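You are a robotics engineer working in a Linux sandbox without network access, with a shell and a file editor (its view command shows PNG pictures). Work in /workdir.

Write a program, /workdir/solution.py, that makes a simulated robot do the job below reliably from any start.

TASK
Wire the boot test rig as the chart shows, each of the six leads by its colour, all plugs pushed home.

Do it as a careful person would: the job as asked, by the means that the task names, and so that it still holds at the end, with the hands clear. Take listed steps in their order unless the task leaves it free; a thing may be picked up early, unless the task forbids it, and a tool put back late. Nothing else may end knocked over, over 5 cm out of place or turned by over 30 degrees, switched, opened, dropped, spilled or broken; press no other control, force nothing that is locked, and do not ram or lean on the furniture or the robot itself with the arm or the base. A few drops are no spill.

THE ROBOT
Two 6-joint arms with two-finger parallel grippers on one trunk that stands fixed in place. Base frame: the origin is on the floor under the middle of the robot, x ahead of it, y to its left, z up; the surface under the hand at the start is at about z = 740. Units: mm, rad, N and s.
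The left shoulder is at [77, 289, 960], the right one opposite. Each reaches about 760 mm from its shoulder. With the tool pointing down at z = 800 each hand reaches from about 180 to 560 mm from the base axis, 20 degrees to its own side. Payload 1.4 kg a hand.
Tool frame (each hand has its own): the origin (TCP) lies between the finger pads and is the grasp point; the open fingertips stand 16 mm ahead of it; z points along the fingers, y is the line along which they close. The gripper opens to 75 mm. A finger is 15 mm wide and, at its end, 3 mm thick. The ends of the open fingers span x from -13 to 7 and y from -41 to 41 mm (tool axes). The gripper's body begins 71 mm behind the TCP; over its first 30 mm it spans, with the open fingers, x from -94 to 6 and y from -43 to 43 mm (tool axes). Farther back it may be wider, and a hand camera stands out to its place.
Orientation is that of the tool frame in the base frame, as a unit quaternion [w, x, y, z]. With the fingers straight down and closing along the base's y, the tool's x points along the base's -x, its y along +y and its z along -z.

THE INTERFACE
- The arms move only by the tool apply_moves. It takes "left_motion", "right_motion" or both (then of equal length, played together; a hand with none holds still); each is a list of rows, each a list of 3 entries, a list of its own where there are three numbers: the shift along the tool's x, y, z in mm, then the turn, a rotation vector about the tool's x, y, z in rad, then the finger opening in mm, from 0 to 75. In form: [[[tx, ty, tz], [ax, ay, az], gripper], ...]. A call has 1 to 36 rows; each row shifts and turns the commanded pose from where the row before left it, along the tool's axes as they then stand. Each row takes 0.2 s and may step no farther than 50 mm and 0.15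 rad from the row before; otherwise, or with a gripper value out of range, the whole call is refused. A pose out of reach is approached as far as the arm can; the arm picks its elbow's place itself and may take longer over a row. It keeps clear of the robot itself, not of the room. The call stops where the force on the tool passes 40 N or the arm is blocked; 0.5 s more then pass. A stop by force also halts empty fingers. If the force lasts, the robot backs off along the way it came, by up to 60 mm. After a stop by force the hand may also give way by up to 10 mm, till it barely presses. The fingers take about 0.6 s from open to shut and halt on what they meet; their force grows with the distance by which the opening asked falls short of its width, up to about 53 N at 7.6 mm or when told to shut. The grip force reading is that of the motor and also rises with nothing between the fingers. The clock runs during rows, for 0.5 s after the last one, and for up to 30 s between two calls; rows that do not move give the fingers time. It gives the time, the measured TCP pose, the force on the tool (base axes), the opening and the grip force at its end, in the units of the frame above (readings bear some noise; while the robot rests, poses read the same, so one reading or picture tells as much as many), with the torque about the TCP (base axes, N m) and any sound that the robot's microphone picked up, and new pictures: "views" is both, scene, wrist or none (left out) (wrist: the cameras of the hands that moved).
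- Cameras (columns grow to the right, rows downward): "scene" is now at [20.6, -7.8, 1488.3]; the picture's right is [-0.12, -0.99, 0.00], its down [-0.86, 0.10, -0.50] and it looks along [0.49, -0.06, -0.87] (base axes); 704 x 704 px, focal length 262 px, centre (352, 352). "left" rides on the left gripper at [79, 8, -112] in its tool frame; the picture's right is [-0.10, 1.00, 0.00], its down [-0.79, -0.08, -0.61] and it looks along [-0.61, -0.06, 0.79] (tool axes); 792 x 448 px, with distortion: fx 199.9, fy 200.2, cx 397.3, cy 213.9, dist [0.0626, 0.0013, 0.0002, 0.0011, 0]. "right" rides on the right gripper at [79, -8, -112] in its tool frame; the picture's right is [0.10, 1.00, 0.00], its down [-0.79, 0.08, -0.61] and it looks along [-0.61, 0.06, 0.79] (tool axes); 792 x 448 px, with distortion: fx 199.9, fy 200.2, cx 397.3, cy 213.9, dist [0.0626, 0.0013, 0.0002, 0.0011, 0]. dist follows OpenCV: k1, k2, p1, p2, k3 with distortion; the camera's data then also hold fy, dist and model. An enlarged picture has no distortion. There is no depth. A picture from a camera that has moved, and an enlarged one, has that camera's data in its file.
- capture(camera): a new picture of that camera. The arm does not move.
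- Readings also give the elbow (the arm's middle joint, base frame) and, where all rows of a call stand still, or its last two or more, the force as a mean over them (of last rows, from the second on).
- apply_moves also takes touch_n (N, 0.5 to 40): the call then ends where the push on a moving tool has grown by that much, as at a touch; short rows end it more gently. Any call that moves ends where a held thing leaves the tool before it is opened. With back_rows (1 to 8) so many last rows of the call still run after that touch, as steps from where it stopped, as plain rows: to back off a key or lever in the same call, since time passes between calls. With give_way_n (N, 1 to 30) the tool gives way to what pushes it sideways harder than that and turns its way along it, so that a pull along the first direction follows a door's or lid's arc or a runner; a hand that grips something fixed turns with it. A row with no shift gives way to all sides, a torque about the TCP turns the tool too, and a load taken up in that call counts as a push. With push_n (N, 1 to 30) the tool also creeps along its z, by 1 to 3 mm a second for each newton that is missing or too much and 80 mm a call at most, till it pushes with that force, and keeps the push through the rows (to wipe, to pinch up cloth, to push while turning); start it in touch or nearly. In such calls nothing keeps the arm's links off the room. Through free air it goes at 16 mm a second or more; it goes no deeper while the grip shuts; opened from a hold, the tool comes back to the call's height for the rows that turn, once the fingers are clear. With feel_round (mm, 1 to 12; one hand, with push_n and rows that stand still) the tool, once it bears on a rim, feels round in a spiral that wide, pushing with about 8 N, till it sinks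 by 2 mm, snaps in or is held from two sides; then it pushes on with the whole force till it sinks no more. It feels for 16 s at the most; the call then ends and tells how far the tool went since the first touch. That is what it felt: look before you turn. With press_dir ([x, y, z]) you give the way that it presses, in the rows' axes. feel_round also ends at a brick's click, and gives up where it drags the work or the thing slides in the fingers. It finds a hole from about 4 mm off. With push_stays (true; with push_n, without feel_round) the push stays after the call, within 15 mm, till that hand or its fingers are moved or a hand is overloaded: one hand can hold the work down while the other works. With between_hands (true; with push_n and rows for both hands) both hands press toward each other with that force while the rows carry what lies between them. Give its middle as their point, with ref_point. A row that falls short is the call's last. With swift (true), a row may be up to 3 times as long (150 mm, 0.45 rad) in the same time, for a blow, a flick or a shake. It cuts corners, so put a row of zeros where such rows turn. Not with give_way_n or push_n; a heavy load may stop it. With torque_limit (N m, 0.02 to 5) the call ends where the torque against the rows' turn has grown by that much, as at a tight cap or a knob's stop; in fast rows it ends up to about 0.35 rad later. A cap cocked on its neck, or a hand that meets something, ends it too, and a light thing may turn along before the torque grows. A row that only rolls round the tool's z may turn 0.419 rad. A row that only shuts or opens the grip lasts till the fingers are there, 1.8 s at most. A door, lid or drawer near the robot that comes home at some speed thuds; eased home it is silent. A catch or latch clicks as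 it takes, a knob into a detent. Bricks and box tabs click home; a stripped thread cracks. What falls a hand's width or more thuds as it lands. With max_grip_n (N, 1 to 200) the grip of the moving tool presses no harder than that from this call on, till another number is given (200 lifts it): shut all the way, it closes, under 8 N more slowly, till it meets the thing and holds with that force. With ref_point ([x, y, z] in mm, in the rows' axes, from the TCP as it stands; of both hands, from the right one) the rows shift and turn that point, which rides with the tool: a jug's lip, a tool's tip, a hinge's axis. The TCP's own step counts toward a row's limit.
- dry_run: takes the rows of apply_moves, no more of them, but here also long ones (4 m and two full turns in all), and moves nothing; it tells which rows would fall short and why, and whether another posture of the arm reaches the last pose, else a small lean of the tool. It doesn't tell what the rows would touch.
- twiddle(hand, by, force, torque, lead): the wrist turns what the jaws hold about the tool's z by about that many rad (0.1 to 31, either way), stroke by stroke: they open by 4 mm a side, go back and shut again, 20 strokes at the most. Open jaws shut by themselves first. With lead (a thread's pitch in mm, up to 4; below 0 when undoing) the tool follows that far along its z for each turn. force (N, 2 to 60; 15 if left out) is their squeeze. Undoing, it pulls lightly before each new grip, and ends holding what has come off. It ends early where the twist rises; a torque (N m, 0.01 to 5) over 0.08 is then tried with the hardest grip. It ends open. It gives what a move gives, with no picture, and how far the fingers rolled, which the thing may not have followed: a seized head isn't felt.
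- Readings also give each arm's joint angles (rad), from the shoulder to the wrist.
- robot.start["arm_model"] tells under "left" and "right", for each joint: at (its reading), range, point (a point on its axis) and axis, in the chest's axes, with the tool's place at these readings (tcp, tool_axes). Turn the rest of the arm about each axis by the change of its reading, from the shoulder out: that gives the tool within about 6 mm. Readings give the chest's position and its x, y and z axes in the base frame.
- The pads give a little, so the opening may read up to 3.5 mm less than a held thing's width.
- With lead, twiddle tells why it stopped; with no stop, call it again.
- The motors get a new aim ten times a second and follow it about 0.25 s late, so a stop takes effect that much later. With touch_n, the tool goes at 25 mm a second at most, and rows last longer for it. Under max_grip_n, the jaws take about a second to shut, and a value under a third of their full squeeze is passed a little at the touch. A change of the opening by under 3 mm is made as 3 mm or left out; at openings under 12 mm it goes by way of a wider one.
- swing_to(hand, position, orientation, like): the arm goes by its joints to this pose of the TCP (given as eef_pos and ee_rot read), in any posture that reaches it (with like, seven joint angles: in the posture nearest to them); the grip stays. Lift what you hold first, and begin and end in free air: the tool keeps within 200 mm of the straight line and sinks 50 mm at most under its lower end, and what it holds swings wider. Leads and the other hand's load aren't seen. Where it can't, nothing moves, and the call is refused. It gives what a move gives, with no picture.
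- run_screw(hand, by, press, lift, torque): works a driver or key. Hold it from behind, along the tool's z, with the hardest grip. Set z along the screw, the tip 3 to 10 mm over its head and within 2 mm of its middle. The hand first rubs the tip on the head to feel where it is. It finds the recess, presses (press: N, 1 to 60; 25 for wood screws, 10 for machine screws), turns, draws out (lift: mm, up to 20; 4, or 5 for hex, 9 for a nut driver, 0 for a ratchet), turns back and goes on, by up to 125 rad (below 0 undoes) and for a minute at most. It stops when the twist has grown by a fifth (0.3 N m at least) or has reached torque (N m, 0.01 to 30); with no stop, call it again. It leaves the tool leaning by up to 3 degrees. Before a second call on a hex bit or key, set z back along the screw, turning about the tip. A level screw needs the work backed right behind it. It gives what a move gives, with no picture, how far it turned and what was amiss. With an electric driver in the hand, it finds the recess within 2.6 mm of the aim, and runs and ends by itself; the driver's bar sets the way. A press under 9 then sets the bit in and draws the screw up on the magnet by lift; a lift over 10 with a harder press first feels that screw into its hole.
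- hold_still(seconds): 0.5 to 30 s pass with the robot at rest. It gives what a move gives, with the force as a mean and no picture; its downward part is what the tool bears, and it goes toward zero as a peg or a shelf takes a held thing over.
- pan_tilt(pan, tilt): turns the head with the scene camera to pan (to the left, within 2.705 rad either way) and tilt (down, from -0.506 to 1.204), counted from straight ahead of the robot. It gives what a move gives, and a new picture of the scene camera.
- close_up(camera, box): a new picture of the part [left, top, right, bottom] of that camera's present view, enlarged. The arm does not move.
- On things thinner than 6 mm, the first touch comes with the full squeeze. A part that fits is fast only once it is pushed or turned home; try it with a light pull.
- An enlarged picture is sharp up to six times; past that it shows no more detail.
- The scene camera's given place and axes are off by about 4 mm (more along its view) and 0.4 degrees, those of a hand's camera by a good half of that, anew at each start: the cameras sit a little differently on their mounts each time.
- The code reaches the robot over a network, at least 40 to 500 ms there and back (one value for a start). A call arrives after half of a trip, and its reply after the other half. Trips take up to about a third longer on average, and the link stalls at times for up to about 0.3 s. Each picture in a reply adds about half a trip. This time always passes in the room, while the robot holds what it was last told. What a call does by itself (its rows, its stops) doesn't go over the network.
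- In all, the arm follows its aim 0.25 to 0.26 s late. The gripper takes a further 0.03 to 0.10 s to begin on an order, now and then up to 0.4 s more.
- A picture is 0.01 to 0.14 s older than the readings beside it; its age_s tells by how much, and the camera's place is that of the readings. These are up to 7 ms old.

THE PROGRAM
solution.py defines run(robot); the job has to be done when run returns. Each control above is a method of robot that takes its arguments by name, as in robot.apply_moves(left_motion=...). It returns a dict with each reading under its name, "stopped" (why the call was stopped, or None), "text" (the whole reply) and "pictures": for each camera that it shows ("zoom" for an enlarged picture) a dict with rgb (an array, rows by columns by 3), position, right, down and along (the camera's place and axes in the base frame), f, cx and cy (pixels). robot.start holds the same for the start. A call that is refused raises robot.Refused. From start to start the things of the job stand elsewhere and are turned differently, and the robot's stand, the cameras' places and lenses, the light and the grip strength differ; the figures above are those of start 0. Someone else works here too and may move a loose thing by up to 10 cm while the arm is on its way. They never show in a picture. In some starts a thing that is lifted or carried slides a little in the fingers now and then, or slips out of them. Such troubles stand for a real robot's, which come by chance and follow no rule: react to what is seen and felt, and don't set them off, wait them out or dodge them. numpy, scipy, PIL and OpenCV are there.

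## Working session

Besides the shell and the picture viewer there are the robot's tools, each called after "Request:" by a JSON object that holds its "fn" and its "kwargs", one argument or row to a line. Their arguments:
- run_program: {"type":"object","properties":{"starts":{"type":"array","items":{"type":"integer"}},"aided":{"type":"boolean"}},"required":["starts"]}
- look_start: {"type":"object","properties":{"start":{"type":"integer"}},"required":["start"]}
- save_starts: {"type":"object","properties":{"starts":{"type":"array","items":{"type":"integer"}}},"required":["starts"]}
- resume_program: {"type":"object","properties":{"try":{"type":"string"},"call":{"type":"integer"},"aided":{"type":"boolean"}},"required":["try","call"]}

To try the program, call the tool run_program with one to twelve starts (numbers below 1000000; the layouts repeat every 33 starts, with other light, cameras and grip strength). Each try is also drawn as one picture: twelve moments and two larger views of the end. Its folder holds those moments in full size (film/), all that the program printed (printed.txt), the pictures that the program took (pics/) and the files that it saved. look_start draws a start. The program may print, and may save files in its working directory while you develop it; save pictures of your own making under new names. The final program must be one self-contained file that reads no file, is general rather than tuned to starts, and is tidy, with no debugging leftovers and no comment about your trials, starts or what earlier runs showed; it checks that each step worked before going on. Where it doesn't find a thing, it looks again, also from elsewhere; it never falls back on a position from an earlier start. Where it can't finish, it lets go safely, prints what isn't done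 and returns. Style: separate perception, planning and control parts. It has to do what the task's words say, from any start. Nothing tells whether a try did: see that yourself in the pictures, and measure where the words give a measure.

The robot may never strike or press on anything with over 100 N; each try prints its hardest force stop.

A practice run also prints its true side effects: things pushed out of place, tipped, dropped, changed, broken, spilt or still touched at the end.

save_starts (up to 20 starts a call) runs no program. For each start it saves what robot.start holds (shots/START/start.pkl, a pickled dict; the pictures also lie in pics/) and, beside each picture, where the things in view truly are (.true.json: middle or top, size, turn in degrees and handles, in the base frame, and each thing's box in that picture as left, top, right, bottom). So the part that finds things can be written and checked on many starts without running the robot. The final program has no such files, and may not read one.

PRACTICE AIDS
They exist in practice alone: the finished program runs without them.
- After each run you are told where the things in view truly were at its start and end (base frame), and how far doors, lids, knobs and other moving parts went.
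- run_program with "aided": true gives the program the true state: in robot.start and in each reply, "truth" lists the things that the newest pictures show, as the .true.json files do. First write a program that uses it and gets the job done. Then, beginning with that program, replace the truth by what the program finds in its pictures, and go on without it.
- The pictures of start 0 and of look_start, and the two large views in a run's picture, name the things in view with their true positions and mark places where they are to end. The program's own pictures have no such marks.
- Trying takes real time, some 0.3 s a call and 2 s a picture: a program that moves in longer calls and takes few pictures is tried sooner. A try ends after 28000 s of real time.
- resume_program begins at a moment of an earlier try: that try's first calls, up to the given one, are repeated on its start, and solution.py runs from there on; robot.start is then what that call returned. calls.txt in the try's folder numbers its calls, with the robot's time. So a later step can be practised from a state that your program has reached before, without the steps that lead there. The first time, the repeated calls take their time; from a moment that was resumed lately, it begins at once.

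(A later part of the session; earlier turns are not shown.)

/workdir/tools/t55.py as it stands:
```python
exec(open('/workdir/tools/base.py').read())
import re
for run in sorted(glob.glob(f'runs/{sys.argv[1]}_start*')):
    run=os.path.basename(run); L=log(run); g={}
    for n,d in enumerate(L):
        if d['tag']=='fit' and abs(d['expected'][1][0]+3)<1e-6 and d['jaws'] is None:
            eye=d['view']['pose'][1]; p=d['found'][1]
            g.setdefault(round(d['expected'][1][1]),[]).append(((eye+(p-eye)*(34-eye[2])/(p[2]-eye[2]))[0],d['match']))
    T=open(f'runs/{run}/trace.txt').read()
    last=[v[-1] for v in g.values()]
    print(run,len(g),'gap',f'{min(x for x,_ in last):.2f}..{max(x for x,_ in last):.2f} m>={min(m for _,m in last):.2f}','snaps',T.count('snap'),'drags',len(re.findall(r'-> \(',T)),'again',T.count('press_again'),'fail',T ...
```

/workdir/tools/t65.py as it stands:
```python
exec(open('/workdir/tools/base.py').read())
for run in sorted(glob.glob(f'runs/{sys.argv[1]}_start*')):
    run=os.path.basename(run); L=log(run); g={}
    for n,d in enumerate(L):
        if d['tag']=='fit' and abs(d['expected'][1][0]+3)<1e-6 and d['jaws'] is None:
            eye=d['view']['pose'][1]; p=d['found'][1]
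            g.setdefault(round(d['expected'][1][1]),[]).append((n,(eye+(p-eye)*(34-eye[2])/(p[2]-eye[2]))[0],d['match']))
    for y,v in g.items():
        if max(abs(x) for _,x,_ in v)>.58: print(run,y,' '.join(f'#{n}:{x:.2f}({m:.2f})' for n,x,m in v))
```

Request:
{"fn": "run_program", "kwargs": {
  "starts": [39,119,103,126,109,105,100,101,102,104,106,107]
}}

```text
start 39: the program ran to its end; ended at 727 s after 373 calls; force stops 0; side effects: none; picture: runs/026_start39/film.png
truly, at the start (base frame, mm): red lead middle [280.0, 244.0, 742.0]; red plug middle [376.0, 263.0, 746.0], turned -96.0 degrees; red plug middle [370.0, 204.0, 746.0], turned -96.0 degrees; black lead middle [315.0, 97.0, 743.0]; black plug middle [397.0, 151.0, 746.0], turned -74.0 degrees; black plug middle [414.0, 93.0, 746.0], turned -75.0 degrees; yellow lead middle [398.0, 91.0, 742.0]; yellow plug middle [495.0, 100.0, 746.0], turned -102.0 degrees; yellow plug middle [482.0, 42.0, 746.0], turned -102.0 degrees; white lead middle [318.0, -104.0, 742.0]; white plug middle [402.0, -59.0, 746.0], turned -80.0 degrees; white plug middle [413.0, -118.0, 746.0], turned -80.0 degrees; blue lead middle [354.0, -202.0, 742.0]; blue plug middle [446.0, -177.0, 744.0], turned -93.0 degrees; blue plug middle [443.0, -237.0, 744.0], turned -93.0 degrees; green lead middle [376.0, -313.0, 742.0]
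truly, at the end (base frame, mm): red lead middle [444.0, 240.0, 757.0]; red plug middle [532.0, 305.0, 774.0], turned -90.0 degrees; red plug middle [532.0, 174.0, 774.0], turned -90.0 degrees; black lead middle [454.0, 158.0, 763.0]; black plug middle [532.0, 255.0, 774.0], turned -90.0 degrees; black plug middle [532.0, 58.0, 774.0], turned -90.0 degrees; yellow lead middle [443.0, 67.0, 757.0]; yellow plug middle [532.0, 126.0, 774.0], turned -90.0 degrees; yellow plug middle [532.0, 10.0, 774.0], turned -90.0 degrees; white lead middle [440.0, -73.0, 758.0]; white plug middle [529.0, -38.0, 774.0], turned -89.0 degrees; white plug middle [529.0, -103.0, 774.0], turned -90.0 degrees; blue lead middle [444.0, -220.0, 758.0]; blue plug middle [528.0, -155.0, 774.0], turned -90.0 degrees; blue plug middle [528.0, -285.0, 774.0], turned -91.0 degrees; green lead middle [448.0, -290.0, 761.0]
The left hand stops: the plug doesn't show between the fingers.
All twelve plugs are home.

start 119: the program ran to its end; ended at 777 s after 393 calls; force stops 0; side effects: none; picture: runs/026_start119/film.png
truly, at the start (base frame, mm): red lead middle [315.0, 291.0, 742.0]; red plug middle [386.0, 358.0, 746.0], turned -64.0 degrees; red plug middle [412.0, 304.0, 746.0], turned -64.0 degrees; black lead middle [350.0, 140.0, 742.0]; black plug middle [428.0, 200.0, 746.0], turned -71.0 degrees; black plug middle [448.0, 143.0, 746.0], turned -71.0 degrees; yellow lead middle [356.0, -1.0, 744.0]; yellow plug middle [431.0, 76.0, 746.0], turned -57.0 degrees; yellow plug middle [441.0, 16.0, 746.0], turned -54.0 degrees; white lead middle [392.0, -64.0, 743.0]; white plug middle [475.0, -38.0, 746.0], turned -95.0 degrees; white plug middle [490.0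, -88.0, 746.0], turned -89.0 degrees; blue lead middle [375.0, -189.0, 744.0]; blue plug middle [454.0, -131.0, 744.0], turned -73.0 degrees; blue plug middle [466.0, -190.0, 744.0], turned -70.0 degrees; green lead middle [384.0, -264.0, 744.0]
truly, at the end (base frame, mm): red lead middle [444.0, 289.0, 758.0]; red plug middle [532.0, 355.0, 774.0], turned -90.0 degrees; red plug middle [532.0, 224.0, 774.0], turned -90.0 degrees; black lead middle [456.0, 208.0, 757.0]; black plug middle [532.0, 305.0, 774.0], turned -90.0 degrees; black plug middle [532.0, 108.0, 774.0], turned -90.0 degrees; yellow lead middle [448.0, 97.0, 762.0]; yellow plug middle [532.0, 176.0, 774.0], turned -90.0 degrees; yellow plug middle [532.0, 60.0, 774.0], turned -90.0 degrees; white lead middle [445.0, 0.0, 760.0]; white plug middle [529.0, 12.0, 774.0], turned -90.0 degrees; white plug middle [529.0, -53.0, 774.0], turned -90.0 degrees; blue lead middle [443.0, -171.0, 759.0]; blue plug middle [528.0, -105.0, 774.0], turned -89.0 degrees; blue plug middle [528.0, -235.0, 774.0], turned -90.0 degrees; green lead middle [449.0, -241.0, 759.0]
All twelve plugs are home.

start 103: the program ran to its end; ended at 798 s after 386 calls; force stops 0; side effects: none; picture: runs/026_start103/film.png
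truly, at the start (base frame, mm): red lead middle [364.0, 517.0, 742.0]; red plug middle [462.0, 521.0, 746.0], turned -105.0 degrees; red plug middle [446.0, 463.0, 746.0], turned -105.0 degrees; black lead middle [383.0, 314.0, 742.0]; black plug middle [458.0, 378.0, 746.0], turned -68.0 degrees; black plug middle [480.0, 322.0, 746.0], turned -68.0 degrees; yellow lead middle [378.0, 159.0, 742.0]; yellow plug middle [440.0, 236.0, 746.0], turned -56.0 degrees; yellow plug middle [473.0, 186.0, 746.0], turned -56.0 degrees; white lead middle [346.0, 55.0, 742.0]; white plug middle [424.0, 109.0, 746.0], turned -74.0 degrees; white plug middle [441.0, 52.0, 746.0], turned -74.0 degrees; blue lead middle [343.0, -125.0, 742.0]; blue plug middle [421.0, -70.0, 744.0], turned -73.0 degrees; blue plug middle [438.0, -128.0, 744.0], turned -73.0 degrees; green lead middle [373.0, -260.0, 742.0]
truly, at the end (base frame, mm): red lead middle [444.0, 389.0, 759.0]; red plug middle [532.0, 455.0, 774.0], turned -90.0 degrees; red plug middle [532.0, 324.0, 774.0], turned -90.0 degrees; black lead middle [455.0, 307.0, 761.0]; black plug middle [532.0, 405.0, 774.0], turned -90.0 degrees; black plug middle [532.0, 208.0, 774.0], turned -90.0 degrees; yellow lead middle [443.0, 218.0, 757.0]; yellow plug middle [532.0, 276.0, 774.0], turned -90.0 degrees; yellow plug middle [532.0, 160.0, 774.0], turned -90.0 degrees; white lead middle [440.0, 80.0, 758.0]; white plug middle [529.0, 112.0, 774.0], turned -91.0 degrees; white plug middle [529.0, 47.0, 774.0], turned -90.0 degrees; blue lead middle [444.0, -70.0, 758.0]; blue plug middle [528.0, -5.0, 774.0], turned -90.0 degrees; blue plug middle [528.0, -135.0, 774.0], turned -90.0 degrees; green lead middle [448.0, -141.0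, 761.0]
All twelve plugs are home.

start 126: the program ran to its end; ended at 911 s after 368 calls; force stops 0; side effects: none; picture: runs/026_start126/film.png
truly, at the start (base frame, mm): red lead middle [343.0, 381.0, 742.0]; red plug middle [413.0, 450.0, 746.0], turned -63.0 degrees; red plug middle [440.0, 396.0, 746.0], turned -63.0 degrees; black lead middle [289.0, 297.0, 742.0]; black plug middle [386.0, 315.0, 746.0], turned -97.0 degrees; black plug middle [378.0, 255.0, 746.0], turned -97.0 degrees; yellow lead middle [380.0, 207.0, 742.0]; yellow plug middle [477.0, 190.0, 746.0], turned -118.0 degrees; yellow plug middle [448.0, 137.0, 746.0], turned -118.0 degrees; white lead middle [327.0, 72.0, 742.0]; white plug middle [418.0, 46.0, 746.0], turned -124.0 degrees; white plug middle [384.0, -4.0, 746.0], turned -124.0 degrees; blue lead middle [370.0, -122.0, 742.0]; blue plug middle [461.0, -94.0, 744.0], turned -92.0 degrees; blue plug middle [459.0, -154.0, 744.0], turned -92.0 degrees; green lead middle [331.0, -219.0, 742.0]
truly, at the end (base frame, mm): red lead middle [444.0, 389.0, 758.0]; red plug middle [532.0, 455.0, 774.0], turned -90.0 degrees; red plug middle [532.0, 324.0, 774.0], turned -90.0 degrees; black lead middle [454.0, 307.0, 763.0]; black plug middle [532.0, 405.0, 774.0], turned -90.0 degrees; black plug middle [532.0, 208.0, 774.0], turned -90.0 degrees; yellow lead middle [443.0, 217.0, 757.0]; yellow plug middle [532.0, 276.0, 774.0], turned -90.0 degrees; yellow plug middle [532.0, 160.0, 774.0], turned -90.0 degrees; white lead middle [440.0, 80.0, 759.0]; white plug middle [529.0, 112.0, 774.0], turned -90.0 degrees; white plug middle [529.0, 47.0, 775.0], turned -91.0 degrees; blue lead middle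 [444.0, -70.0, 758.0]; blue plug middle [528.0, -6.0, 774.0], turned -90.0 degrees; blue plug middle [528.0, -135.0, 774.0], turned -90.0 degrees; green lead middle [449.0, -141.0, 758.0]
All twelve plugs are home.

start 109: the program ran to its end; ended at 814 s after 395 calls; force stops 0; side effects: none; picture: runs/026_start109/film.png
truly, at the start (base frame, mm): red lead middle [256.0, 233.0, 742.0]; red plug middle [347.0, 268.0, 746.0], turned -87.0 degrees; red plug middle [350.0, 208.0, 746.0], turned -87.0 degrees; black lead middle [405.0, 268.0, 742.0]; black plug middle [491.0, 304.0, 746.0], turned -85.0 degrees; black plug middle [496.0, 244.0, 746.0], turned -85.0 degrees; yellow lead middle [318.0, 75.0, 742.0]; yellow plug middle [416.0, 67.0, 746.0], turned -112.0 degrees; yellow plug middle [393.0, 12.0, 746.0], turned -112.0 degrees; white lead middle [334.0, -74.0, 742.0]; white plug middle [428.0, -57.0, 746.0], turned -99.0 degrees; white plug middle [419.0, -117.0, 746.0], turned -99.0 degrees; blue lead middle [384.0, -144.0, 742.0]; blue plug middle [483.0, -153.0, 744.0], turned -126.0 degrees; blue plug middle [448.0, -202.0, 744.0], turned -126.0 degrees; green lead middle [348.0, -307.0, 742.0]
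truly, at the end (base frame, mm): red lead middle [444.0, 288.0, 757.0]; red plug middle [532.0, 355.0, 774.0], turned -90.0 degrees; red plug middle [532.0, 224.0, 774.0], turned -90.0 degrees; black lead middle [458.0, 208.0, 756.0]; black plug middle [532.0, 305.0, 774.0], turned -90.0 degrees; black plug middle [532.0, 108.0, 774.0], turned -90.0 degrees; yellow lead middle [444.0, 111.0, 758.0]; yellow plug middle [532.0, 176.0, 774.0], turned -90.0 degrees; yellow plug middle [532.0, 60.0, 774.0], turned -90.0 degrees; white lead middle [440.0, -20.0, 759.0]; white plug middle [529.0, 12.0, 774.0], turned -90.0 degrees; white plug middle [529.0, -53.0, 774.0], turned -89.0 degrees; blue lead middle [445.0, -182.0, 761.0]; blue plug middle [528.0, -106.0, 774.0], turned -89.0 degrees; blue plug middle [528.0, -235.0, 774.0], turned -90.0 degrees; green lead middle [450.0, -241.0, 759.0]
All twelve plugs are home.

start 105: the program ran to its end; ended at 726 s after 343 calls; force stops 0; side effects: none; picture: runs/026_start105/film.png
truly, at the start (base frame, mm): red lead middle [280.0, 244.0, 742.0]; red plug middle [376.0, 263.0, 746.0], turned -96.0 degrees; red plug middle [370.0, 204.0, 746.0], turned -96.0 degrees; black lead middle [315.0, 97.0, 743.0]; black plug middle [397.0, 151.0, 746.0], turned -74.0 degrees; black plug middle [414.0, 93.0, 746.0], turned -75.0 degrees; yellow lead middle [398.0, 91.0, 742.0]; yellow plug middle [495.0, 100.0, 746.0], turned -102.0 degrees; yellow plug middle [482.0, 42.0, 746.0], turned -102.0 degrees; white lead middle [318.0, -104.0, 742.0]; white plug middle [402.0, -59.0, 746.0], turned -80.0 degrees; white plug middle [413.0, -118.0, 746.0], turned -80.0 degrees; blue lead middle [354.0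, -202.0, 742.0]; blue plug middle [446.0, -177.0, 744.0], turned -93.0 degrees; blue plug middle [443.0, -237.0, 744.0], turned -93.0 degrees; green lead middle [376.0, -313.0, 742.0]
truly, at the end (base frame, mm): red lead middle [444.0, 239.0, 757.0]; red plug middle [532.0, 305.0, 774.0], turned -90.0 degrees; red plug middle [532.0, 174.0, 774.0], turned -90.0 degrees; black lead middle [454.0, 156.0, 763.0]; black plug middle [532.0, 255.0, 774.0], turned -90.0 degrees; black plug middle [532.0, 58.0, 774.0], turned -90.0 degrees; yellow lead middle [443.0, 68.0, 757.0]; yellow plug middle [532.0, 126.0, 774.0], turned -90.0 degrees; yellow plug middle [532.0, 10.0, 774.0], turned -90.0 degrees; white lead middle [440.0, -72.0, 758.0]; white plug middle [529.0, -38.0, 774.0], turned -90.0 degrees; white plug middle [529.0, -103.0, 774.0], turned -90.0 degrees; blue lead middle [444.0, -220.0, 758.0]; blue plug middle [528.0, -155.0, 774.0], turned -89.0 degrees; blue plug middle [528.0, -285.0, 774.0], turned -90.0 degrees; green lead middle [448.0, -291.0, 762.0]
All twelve plugs are home.

start 100: the program ran to its end; ended at 890 s after 466 calls; force stops 0; side effects: none; picture: runs/026_start100/film.png
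truly, at the start (base frame, mm): red lead middle [291.0, 340.0, 742.0]; red plug middle [389.0, 347.0, 746.0], turned -104.0 degrees; red plug middle [375.0, 289.0, 746.0], turned -104.0 degrees; black lead middle [274.0, 183.0, 744.0]; black plug middle [368.0, 211.0, 746.0], turned -91.0 degrees; black plug middle [367.0, 151.0, 746.0], turned -93.0 degrees; yellow lead middle [290.0, 113.0, 742.0]; yellow plug middle [384.0, 88.0, 746.0], turned -122.0 degrees; yellow plug middle [353.0, 37.0, 746.0], turned -121.0 degrees; white lead middle [279.0, -74.0, 742.0]; white plug middle [363.0, -30.0, 746.0], turned -81.0 degrees; white plug middle [372.0, -89.0, 746.0], turned -81.0 degrees; blue lead middle [271.0, -159.0, 742.0]; blue plug middle [363.0, -184.0, 744.0], turned -124.0 degrees; blue plug middle [330.0, -234.0, 744.0], turned -124.0 degrees; green lead middle [344.0, -276.0, 742.0]
truly, at the end (base frame, mm): red lead middle [394.0, 290.0, 757.0]; red plug middle [482.0, 355.0, 774.0], turned -90.0 degrees; red plug middle [482.0, 224.0, 774.0], turned -90.0 degrees; black lead middle [405.0, 207.0, 760.0]; black plug middle [482.0, 305.0, 774.0], turned -90.0 degrees; black plug middle [482.0, 108.0, 774.0], turned -90.0 degrees; yellow lead middle [393.0, 118.0, 758.0]; yellow plug middle [482.0, 176.0, 774.0], turned -90.0 degrees; yellow plug middle [482.0, 60.0, 774.0], turned -90.0 degrees; white lead middle [390.0, -21.0, 758.0]; white plug middle [479.0, 12.0, 774.0], turned -90.0 degrees; white plug middle [479.0, -53.0, 774.0], turned -90.0 degrees; blue lead middle [393.0, -170.0, 760.0]; blue plug middle [478.0, -105.0, 774.0], turned -89.0 degrees; blue plug middle [478.0, -235.0, 774.0], turned -90.0 degrees; green lead middle [401.0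, -248.0, 759.0]
The right hand stops: the plug doesn't show between the fingers.
All twelve plugs are home.

start 101: the program ran to its end; ended at 769 s after 361 calls; force stops 0; side effects: none; picture: runs/026_start101/film.png
truly, at the start (base frame, mm): red lead middle [273.0, 307.0, 742.0]; red plug middle [365.0, 341.0, 746.0], turned -87.0 degrees; red plug middle [368.0, 281.0, 746.0], turned -87.0 degrees; black lead middle [372.0, 243.0, 742.0]; black plug middle [466.0, 274.0, 746.0], turned -91.0 degrees; black plug middle [465.0, 214.0, 746.0], turned -91.0 degrees; yellow lead middle [320.0, 80.0, 742.0]; yellow plug middle [414.0, 108.0, 746.0], turned -91.0 degrees; yellow plug middle [413.0, 48.0, 746.0], turned -91.0 degrees; white lead middle [355.0, -47.0, 742.0]; white plug middle [446.0, -73.0, 746.0], turned -124.0 degrees; white plug middle [413.0, -122.0, 746.0], turned -124.0 degrees; blue lead middle [329.0, -181.0, 742.0]; blue plug middle [423.0, -196.0, 744.0], turned -118.0 degrees; blue plug middle [395.0, -249.0, 744.0], turned -118.0 degrees; green lead middle [396.0, -347.0, 742.0]
truly, at the end (base frame, mm): red lead middle [444.0, 288.0, 758.0]; red plug middle [532.0, 355.0, 774.0], turned -90.0 degrees; red plug middle [532.0, 224.0, 774.0], turned -90.0 degrees; black lead middle [455.0, 207.0, 759.0]; black plug middle [532.0, 305.0, 774.0], turned -90.0 degrees; black plug middle [532.0, 108.0, 774.0], turned -90.0 degrees; yellow lead middle [443.0, 117.0, 758.0]; yellow plug middle [532.0, 176.0, 774.0], turned -90.0 degrees; yellow plug middle [532.0, 60.0, 774.0], turned -90.0 degrees; white lead middle [440.0, -21.0, 758.0]; white plug middle [529.0, 12.0, 774.0], turned -90.0 degrees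; white plug middle [529.0, -53.0, 774.0], turned -90.0 degrees; blue lead middle [444.0, -170.0, 759.0]; blue plug middle [528.0, -105.0, 774.0], turned -90.0 degrees; blue plug middle [528.0, -235.0, 774.0], turned -90.0 degrees; green lead middle [448.0, -240.0, 762.0]
All twelve plugs are home.

start 102: the program ran to its end; ended at 947 s after 424 calls; force stops 0; side effects: none; picture: runs/026_start102/film.png
truly, at the start (base frame, mm): red lead middle [341.0, 342.0, 742.0]; red plug middle [427.0, 385.0, 746.0], turned -78.0 degrees; red plug middle [439.0, 326.0, 746.0], turned -78.0 degrees; black lead middle [272.0, 261.0, 742.0]; black plug middle [360.0, 307.0, 746.0], turned -80.0 degrees; black plug middle [370.0, 248.0, 746.0], turned -80.0 degrees; yellow lead middle [286.0, 128.0, 742.0]; yellow plug middle [377.0, 164.0, 746.0], turned -86.0 degrees; yellow plug middle [381.0, 104.0, 746.0], turned -86.0 degrees; white lead middle [280.0, -22.0, 742.0]; white plug middle [367.0, 16.0, 746.0], turned -85.0 degrees; white plug middle [373.0, -44.0, 746.0], turned -85.0 degrees; blue lead middle [226.0, -132.0, 742.0]; blue plug middle [308.0, -83.0, 744.0], turned -77.0 degrees; blue plug middle [321.0, -142.0, 744.0], turned -77.0 degrees; green lead middle [323.0, -274.0, 742.0]
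truly, at the end (base frame, mm): red lead middle [394.0, 343.0, 760.0]; red plug middle [482.0, 405.0, 774.0], turned -90.0 degrees; red plug middle [482.0, 274.0, 774.0], turned -90.0 degrees; black lead middle [404.0, 256.0, 762.0]; black plug middle [482.0, 355.0, 774.0], turned -90.0 degrees; black plug middle [482.0, 158.0, 774.0], turned -90.0 degrees; yellow lead middle [393.0, 168.0, 757.0]; yellow plug middle [482.0, 226.0, 774.0], turned -90.0 degrees; yellow plug middle [482.0, 110.0, 774.0], turned -90.0 degrees; white lead middle [390.0, 31.0, 759.0]; white plug middle [479.0, 62.0, 774.0], turned -90.0 degrees; white plug middle [479.0, -3.0, 774.0], turned -91.0 degrees; blue lead middle [392.0, -119.0, 762.0]; blue plug middle [478.0, -55.0, 775.0], turned -90.0 degrees; blue plug middle [477.0, -185.0, 774.0], turned -91.0 degrees; green lead middle [399.0, -190.0, 759.0]
The right hand stops: the plug doesn't show between the fingers.
All twelve plugs are home.

start 104: the program ran to its end; ended at 696 s after 363 calls; force stops 0; side effects: none; picture: runs/026_start104/film.png
truly, at the start (base frame, mm): red lead middle [348.0, 369.0, 742.0]; red plug middle [442.0, 394.0, 746.0], turned -93.0 degrees; red plug middle [439.0, 334.0, 746.0], turned -93.0 degrees; black lead middle [329.0, 215.0, 742.0]; black plug middle [416.0, 263.0, 746.0], turned -79.0 degrees; black plug middle [427.0, 204.0, 746.0], turned -79.0 degrees; yellow lead middle [374.0, 69.0, 742.0]; yellow plug middle [465.0, 104.0, 746.0], turned -86.0 degrees; yellow plug middle [469.0, 44.0, 746.0], turned -86.0 degrees; white lead middle [322.0, -41.0, 742.0]; white plug middle [411.0, -6.0, 746.0], turned -87.0 degrees; white plug middle [414.0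, -66.0, 746.0], turned -87.0 degrees; blue lead middle [375.0, -149.0, 742.0]; blue plug middle [469.0, -163.0, 744.0], turned -117.0 degrees; blue plug middle [442.0, -217.0, 744.0], turned -117.0 degrees; green lead middle [330.0, -297.0, 742.0]
truly, at the end (base frame, mm): red lead middle [444.0, 289.0, 758.0]; red plug middle [532.0, 355.0, 774.0], turned -90.0 degrees; red plug middle [532.0, 224.0, 774.0], turned -90.0 degrees; black lead middle [456.0, 208.0, 760.0]; black plug middle [532.0, 305.0, 774.0], turned -90.0 degrees; black plug middle [532.0, 108.0, 774.0], turned -90.0 degrees; yellow lead middle [443.0, 118.0, 757.0]; yellow plug middle [532.0, 176.0, 774.0], turned -90.0 degrees; yellow plug middle [532.0, 60.0, 774.0], turned -90.0 degrees; white lead middle [440.0, -21.0, 759.0]; white plug middle [529.0, 12.0, 774.0], turned -91.0 degrees; white plug middle [529.0, -53.0, 774.0], turned -90.0 degrees; blue lead middle [444.0, -170.0, 758.0]; blue plug middle [528.0, -105.0, 774.0], turned -90.0 degrees; blue plug middle [528.0, -235.0, 774.0], turned -90.0 degrees; green lead middle [448.0, -241.0, 762.0]
All twelve plugs are home.

start 106: the program ran to its end; ended at 700 s after 347 calls; force stops 0; side effects: none; picture: runs/026_start106/film.png
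truly, at the start (base frame, mm): red lead middle [328.0, 341.0, 742.0]; red plug middle [421.0, 373.0, 746.0], turned -89.0 degrees; red plug middle [422.0, 313.0, 746.0], turned -88.0 degrees; black lead middle [273.0, 270.0, 742.0]; black plug middle [367.0, 261.0, 746.0], turned -113.0 degrees; black plug middle [354.0, 212.0, 746.0], turned -112.0 degrees; yellow lead middle [344.0, 87.0, 742.0]; yellow plug middle [441.0, 105.0, 746.0], turned -97.0 degrees; yellow plug middle [433.0, 46.0, 746.0], turned -97.0 degrees; white lead middle [331.0, -49.0, 742.0]; white plug middle [420.0, -14.0, 746.0], turned -87.0 degrees; white plug middle [423.0, -74.0, 746.0], turned -87.0 degrees; blue lead middle [278.0, -133.0, 742.0]; blue plug middle [372.0, -145.0, 744.0], turned -116.0 degrees; blue plug middle [346.0, -199.0, 744.0], turned -116.0 degrees; green lead middle [229.0, -359.0, 742.0]
truly, at the end (base frame, mm): red lead middle [394.0, 291.0, 759.0]; red plug middle [482.0, 355.0, 774.0], turned -90.0 degrees; red plug middle [482.0, 224.0, 774.0], turned -90.0 degrees; black lead middle [405.0, 206.0, 761.0]; black plug middle [482.0, 305.0, 774.0], turned -90.0 degrees; black plug middle [482.0, 108.0, 774.0], turned -90.0 degrees; yellow lead middle [393.0, 118.0, 757.0]; yellow plug middle [482.0, 176.0, 774.0], turned -90.0 degrees; yellow plug middle [482.0, 60.0, 774.0], turned -90.0 degrees; white lead middle [390.0, -21.0, 758.0]; white plug middle [479.0, 12.0, 774.0], turned -90.0 degrees; white plug middle [479.0, -53.0, 774.0], turned -90.0 degrees; blue lead middle [394.0, -170.0, 758.0]; blue plug middle [478.0, -105.0, 774.0], turned -89.0 degrees; blue plug middle [478.0, -235.0, 774.0], turned -90.0 degrees; green lead middle [398.0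, -241.0, 761.0]
All twelve plugs are home.

start 107: the program ran to its end; ended at 751 s after 364 calls; force stops 0; side effects: none; picture: runs/026_start107/film.png
truly, at the start (base frame, mm): red lead middle [397.0, 278.0, 742.0]; red plug middle [461.0, 352.0, 746.0], turned -58.0 degrees; red plug middle [493.0, 301.0, 746.0], turned -58.0 degrees; black lead middle [327.0, 170.0, 742.0]; black plug middle [425.0, 213.0, 746.0], turned -76.0 degrees; black plug middle [414.0, 148.0, 746.0], turned -84.0 degrees; yellow lead middle [357.0, 73.0, 742.0]; yellow plug middle [456.0, 78.0, 746.0], turned -100.0 degrees; yellow plug middle [440.0, 22.0, 746.0], turned -105.0 degrees; white lead middle [353.0, -112.0, 742.0]; white plug middle [436.0, -66.0, 746.0], turned -79.0 degrees; white plug middle [447.0, -125.0, 746.0], turned -79.0 degrees; blue lead middle [340.0, -205.0, 743.0]; blue plug middle [419.0, -187.0, 744.0], turned -80.0 degrees; blue plug middle [428.0, -246.0, 744.0], turned -80.0 degrees; green lead middle [246.0, -218.0, 740.0]
truly, at the end (base frame, mm): red lead middle [444.0, 289.0, 757.0]; red plug middle [532.0, 355.0, 774.0], turned -90.0 degrees; red plug middle [532.0, 224.0, 774.0], turned -90.0 degrees; black lead middle [454.0, 206.0, 762.0]; black plug middle [532.0, 305.0, 774.0], turned -90.0 degrees; black plug middle [532.0, 108.0, 774.0], turned -90.0 degrees; yellow lead middle [443.0, 119.0, 759.0]; yellow plug middle [532.0, 176.0, 774.0], turned -90.0 degrees; yellow plug middle [532.0, 60.0, 774.0], turned -90.0 degrees; white lead middle [440.0, -22.0, 758.0]; white plug middle [529.0, 12.0, 774.0], turned -90.0 degrees; white plug middle [529.0, -53.0, 774.0], turned -90.0 degrees; blue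 lead middle [448.0, -156.0, 757.0]; blue plug middle [528.0, -105.0, 774.0], turned -90.0 degrees; blue plug middle [528.0, -235.0, 774.0], turned -91.0 degrees; green lead middle [448.0, -241.0, 761.0]
All twelve plugs are home.
```

```bash
cd /workdir && python3 tools/t55.py 026; python3 tools/t65.py 026; ls runs/026_start102 | head -20; grep -nE "^(==|  FAILED)" runs/026_start102/trace.txt
```

```text
026_start100 12 gap -0.32..0.01 m>=0.88 snaps 16 drags 0 again 2 fail 1 blocked 22 lost 0 ease 22 other set()
026_start101 12 gap -0.34..0.20 m>=0.83 snaps 15 drags 0 again 0 fail 0 blocked 16 lost 4 ease 17 other set()
026_start102 12 gap -0.70..0.27 m>=0.79 snaps 11 drags 0 again 2 fail 1 blocked 24 lost 2 ease 20 other set()
026_start103 12 gap -0.56..0.35 m>=0.85 snaps 12 drags 2 again 0 fail 0 blocked 12 lost 3 ease 26 other set()
026_start104 12 gap -0.40..0.16 m>=0.80 snaps 13 drags 0 again 0 fail 0 blocked 16 lost 6 ease 20 other set()
026_start105 12 gap -0.44..0.09 m>=0.85 snaps 12 drags 0 again 0 fail 0 blocked 6 lost 2 ease 21 other set()
026_start106 12 gap -0.30..0.12 m>=0.87 snaps 13 drags 0 again 0 fail 0 blocked 8 lost 4 ease 22 other set()
026_start107 12 gap -0.49..0.09 m>=0.86 snaps 14 drags 1 again 0 fail 0 blocked 12 lost 2 ease 23 other set()
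026_start109 12 gap -0.40..0.20 m>=0.81 snaps 14 drags 2 again 1 fail 0 blocked 10 lost 0 ease 22 other set()
026_start119 12 gap -0.23..-0.00 m>=0.81 snaps 15 drags 1 again 1 fail 0 blocked 16 lost 0 ease 19 other set()
026_start126 12 gap -0.27..0.04 m>=0.70 snaps 13 drags 1 again 0 fail 0 blocked 6 lost 4 ease 17 other set()
026_start39 12 gap -0.27..-0.02 m>=0.85 snaps 14 drags 0 again 0 fail 1 blocked 8 lost 5 ease 20 other set()
026_start100 -68 #141:-1.42(0.87) #144:-1.44(0.85) #148:-0.15(0.90) #239:-0.07(0.89) #269:-0.07(0.90)
026_start100 -120 #167:-0.72(0.88) #169:-0.58(0.89) #241:-0.64(0.87) #245:-0.10(0.83) #271:-0.02(0.88)
026_start102 -340 #106:-0.96(0.90) #108:-0.99(0.90) #112:-0.03(0.91) #240:-0.16(0.91)
026_start102 -250 #192:-1.01(0.79) #194:-1.28(0.77) #198:-0.83(0.78) #238:-0.70(0.79)
026_start109 -120 #116:-2.02(0.74) #118:-2.08(0.83) #122:0.11(0.81) #235:-0.10(0.83)
026_start119 -68 #128:-0.97(0.81) #130:-0.93(0.83) #134:-0.22(0.87) #224:-0.09(0.81)
calls.txt
film
film.png
log.pkl
pics
printed.txt
solution.py
trace.txt
2:== yellow at [-98.11  39.89] yaw 4 sc 1.04 left cost 0.82 tilt 30 back False -> boot IN+
27:== yellow at [-96.83 125.9 ] yaw 44 sc 1.03 left cost -0.65 tilt 30 back False -> ammeter COM
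59:== white at [-109.07  -46.1 ] yaw 8 sc 1.05 left cost 0.97 tilt 30 back False -> boot OUT
86:== white at [-102.32 -120.44] yaw -48 sc 1.07 right cost -0.46 tilt 30 back False -> fixture POWER
96:  FAILED Failed("the plug doesn't show between the fingers") 
99:== black at [-110.15  185.23] yaw 12 sc 1.03 left cost 1.17 tilt 30 back False -> boot IN-
126:== green at [ -59.43 -332.13] yaw -12 sc 1.04 right cost 1.39 tilt 30 back False -> fixture AUDIO
151:== green at [ -77.07 -391.26] yaw -64 sc 1.06 right cost -0.72 tilt 30 back False -> speaker IN
182:== press_again (array([   0., -340.,   34.]), False)
198:== red at [-52.06 322.86] yaw 12 sc 1.03 left cost 1.49 tilt 30 back False -> supply +
228:== red at [-38.17 257.72] yaw -8 sc 1.01 left cost 0.04 tilt 30 back False -> ammeter A
252:== black at [-122.86  242.58] yaw 64 sc 0.93 left cost -0.12 tilt 30 back False -> supply -
280:== white at [-108.17 -126.61] yaw -56 sc 1.07 left cost 1.51 tilt 30 back False -> fixture POWER
310:== blue at [-157.57 -202.93] yaw 12 sc 1.02 right cost 1.34 tilt 30 back False -> flash USB
344:== press_again (array([   0., -250.,   34.]), False)
365:== blue at [-172.15 -128.18] yaw 80 sc 0.99 right cost -0.10 tilt 30 back False -> fixture DATA
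395:== inspect
```

View /workdir/runs/026_start102/film.png

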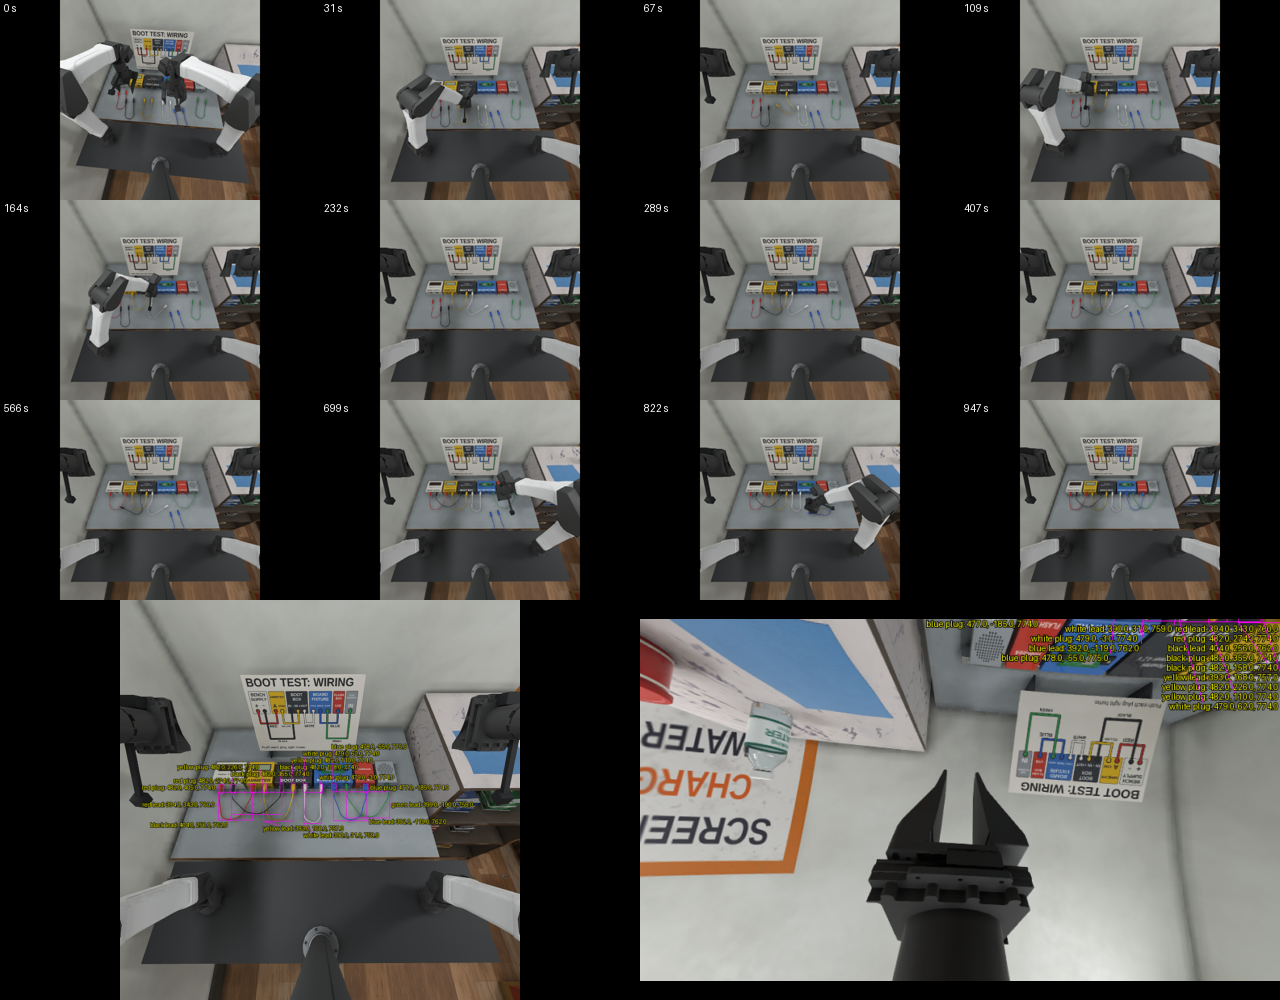

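```bash
cd /workdir && sed -n 310,364p runs/026_start102/trace.txt | cut -c1-220; cat tools/t50.py; python3 tools/t50.py 026_start102:192 026_start102:198 026_start102:238 026_start102:236 2>&1 | tail -5
```

```text
== blue at [-157.57 -202.93] yaw 12 sc 1.02 right cost 1.34 tilt 30 back False -> flash USB
    look#178 t=699.5 ok=True p=[-131.22 -211.25  125.67] corr=[-0.11 -3.66 -2.51] [-0.2  -0.81  0.07] w=30.9
    look#179 t=703.1 ok=False p=[-179.59 -208.37   46.4 ] corr=[0. 0. 0.] [0. 0. 0.] w=30.9
    fit#180 usb m=0.99 p=[-157.85 -202.36    3.17] d=[-0.16  0.61 -1.33] [ 0.43 -0.81  0.65]
      mv [-1.07 -0.   -1.39] [0.7, -0.3, 2.0] lead [  7.85  12.8    8.7  -10.2   -5.12  -5.32]
      mv [-1.31  0.16  4.8 ] [-4.1, -1.4, 12.0] lead [  2.14  39.2   10.07 -36.71   9.53  11.49]
      mv [ 0.25 -0.2   1.51] [-2.9, -2.1, 11.4] lead [  6.51  23.05  11.   -19.48  11.27   8.85]
    shut [-0.62  1.07  3.56] 15.0 [-1.2, -1.0, 7.8]
    look#181 t=715.3 ok=False p=[-179.92 -205.99   42.29] corr=[0. 0. 0.] [0. 0. 0.] w=15.0
    fit#182 usb m=0.93 p=[-158.5  -202.01   28.08] d=[-0.61  0.01  0.66] [-0.03 -0.71  0.05]
    look#183 t=720.3 ok=True p=[ -48.96 -247.18   50.73] corr=[1.31 3.44 1.  ] [0.13 0.44 0.06] w=14.6
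    fit#184 usb m=0.86 p=[ -28.19 -247.8    36.36] d=[-0.66  0.01  0.36] [-0.26  0.08  0.07]
    look#186 t=724.5 ok=True p=[ -32.86 -248.96   46.99] corr=[-0.36 -0.53  0.01] [ 0.06  0.22 -0.07] w=14.6
      tip err [-3.01  0.4  -1.28] [-0.18  0.23  0.18]
    look#188 t=727.9 ok=True p=[ -32.03 -249.3    49.  ] corr=[ 0.26  0.19 -0.05] [-0.11  0.06  0.03] w=14.6
      tip err [-2.17  0.02  0.75] [ 0.16  0.19 -0.06]
    push 2 tip=[   1.7  -250.53   34.72] rot=[0.07 0.41 0.35] f=[-5.8, -0.6, 0.6]
    push 7 tip=[   4.68 -250.47   35.34] rot=[ 0.19 -0.02  0.32] f=[-10.6, -0.5, 2.3]
    look#189 t=732.2 ok=True p=[ -26.38 -249.52   49.19] corr=[-1.14  0.48 -0.3 ] [0.14 0.3  0.04] w=14.6
      tip err [3.46 0.06 0.89] [0.32 0.29 0.36]
    fit#190 usb m=0.71 p=[  -6.33 -250.25   36.89] d=[-0.8  -0.23  1.95] [ 2.54 -0.31 -0.47]
    push 11 tip=[   5.41 -250.18   37.18] rot=[1.77 0.47 0.01] f=[-16.8, -1.3, 2.8]
    push 16 tip=[   7.08 -250.59   38.04] rot=[1.73 0.27 0.15] f=[-23.3, -1.4, 3.7]
    push 21 tip=[   8.48 -250.77   38.69] rot=[1.61 0.17 0.13] f=[-26.5, -3.4, 2.4]
    !! right 740.5 [] stopped in row 4 (right hand): the arm was blocked; the commanded pose is now the measured one
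    !! left 740.5 [] stopped in row 4 (right hand): the arm was blocked; the commanded pose is now the measured one
    push 27 tip=[   4.97 -251.45   37.29] rot=[1.58 0.67 0.17] f=[-0.1, 1.1, 0.0]
    !! right 743.0 [] stopped in row 9 (right hand): the arm was blocked; the commanded pose is now the measured one
    !! left 743.0 [] stopped in row 9 (right hand): the arm was blocked; the commanded pose is now the measured one
    push 33 tip=[   6.92 -251.3    38.57] rot=[ 1.74 -0.28 -0.  ] f=[1.7, 2.2, -3.5]
    look#191 t=748.7 ok=True p=[ -29.43 -252.86   76.4 ] corr=[ 0.87 -0.13 -0.28] [-0.04 -0.34 -0.05] w=29.6
    fit#192 usb m=0.79 p=[  -1.81 -250.04   34.55] d=[ 1.19 -0.04  0.55] [-3.07 -0.33  0.24]
    look#193 t=762.4 ok=True p=[ -19.94 -249.81   78.41] corr=[ 0.29 -0.23  0.23] [ 0.01  0.03 -0.01] w=29.6
    fit#194 usb m=0.77 p=[  -1.74 -250.05   34.34] d=[ 1.26 -0.05  0.34] [-4.74  0.87  0.53]
== press_again (array([   0., -250.,   34.]), False)
      mv [ 0.67 -0.06  0.77] [0.5, 0.4, 1.4] lead [ 4.2  20.61  8.82 -8.14  6.86 -8.35]
      mv [-0.23 -0.18  1.22] [-0.7, 0.8, 2.5] lead [ -5.78  22.71   9.51 -14.77  -9.87   7.74]
    shut [-0.53  0.78 -0.77] 15.3 [-1.3, 0.0, 2.0]
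    look#195 t=772.4 ok=True p=[ -23.5  -249.49   45.13] corr=[ 0.27 -0.06  0.31] [-0.01 -0.01  0.06] w=15.0
    fit#196 usb m=0.83 p=[  -4.65 -250.05   35.17] d=[-3.64 -0.06  0.64] [ 1.58  3.21 -0.04]
    push 5 tip=[   5.84 -250.16   34.83] rot=[0.27 2.23 0.41] f=[-7.1, 0.4, 6.5]
    push 11 tip=[   7.15 -250.21   35.78] rot=[0.25 1.81 0.45] f=[-13.1, 0.1, 6.2]
    push 16 tip=[   8.61 -250.48   36.56] rot=[0.27 1.47 0.34] f=[-15.9, 0.3, 2.5]
    !! right 781.5 [] stopped in row 5 (right hand): the arm was blocked; the commanded pose is now the measured one
    !! left 781.5 [] stopped in row 5 (right hand): the arm was blocked; the commanded pose is now the measured one
    push 21 tip=[   6.13 -251.23   35.47] rot=[0.26 2.07 0.36] f=[-0.9, 0.9, 0.8]
    !! right 784.3 [] stopped in row 10 (right hand): the arm was blocked (hand on something outside); the commanded pose is now the measured one
    !! left 784.3 [] stopped in row 10 (right hand): the arm was blocked (hand on something outside); the commanded pose is now the measured one
    push 27 tip=[   8.04 -251.54   36.04] rot=[0.39 1.13 0.29] f=[-0.4, 0.7, -1.0]
    !! right 786.8 [] stopped in row 9 (right hand): the arm was blocked (hand on something outside); the commanded pose is now the measured one
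    !! left 786.8 [] stopped in row 9 (right hand): the arm was blocked (hand on something outside); the commanded pose is now the measured one
    push 33 tip=[   9.19 -251.57   37.37] rot=[0.74 0.03 0.28] f=[2.5, 1.9, -4.9]
    look#197 t=805.0 ok=True p=[ -21.83 -248.91   79.5 ] corr=[-0.1  -0.01 -0.41] [ 0.07 -0.15 -0.11] w=29.9
    fit#198 usb m=0.78 p=[  -1.96 -249.98   34.82] d=[1.04 0.02 0.82] [ 0.58 -0.34  0.72]
survey#199 red(-111,233,-48;0.57) blu(-172,-128,80;0.99)
exec(open('/workdir/tools/base.py').read())
ims=[]
for a in sys.argv[1:]:
    run,n=a.split(':'); L=log(run); d=L[int(n)]; v=mkview(d)
    im=v.rgb
    if d['tag']=='fit': 
        im=drawfit(v,SHN[d['shape']],Pose(*d['found']),k=1,half=200,gain=1.2)
    ims.append(im)
save(tile(ims,3 if ims[0].shape[1]<600 else 2))
```

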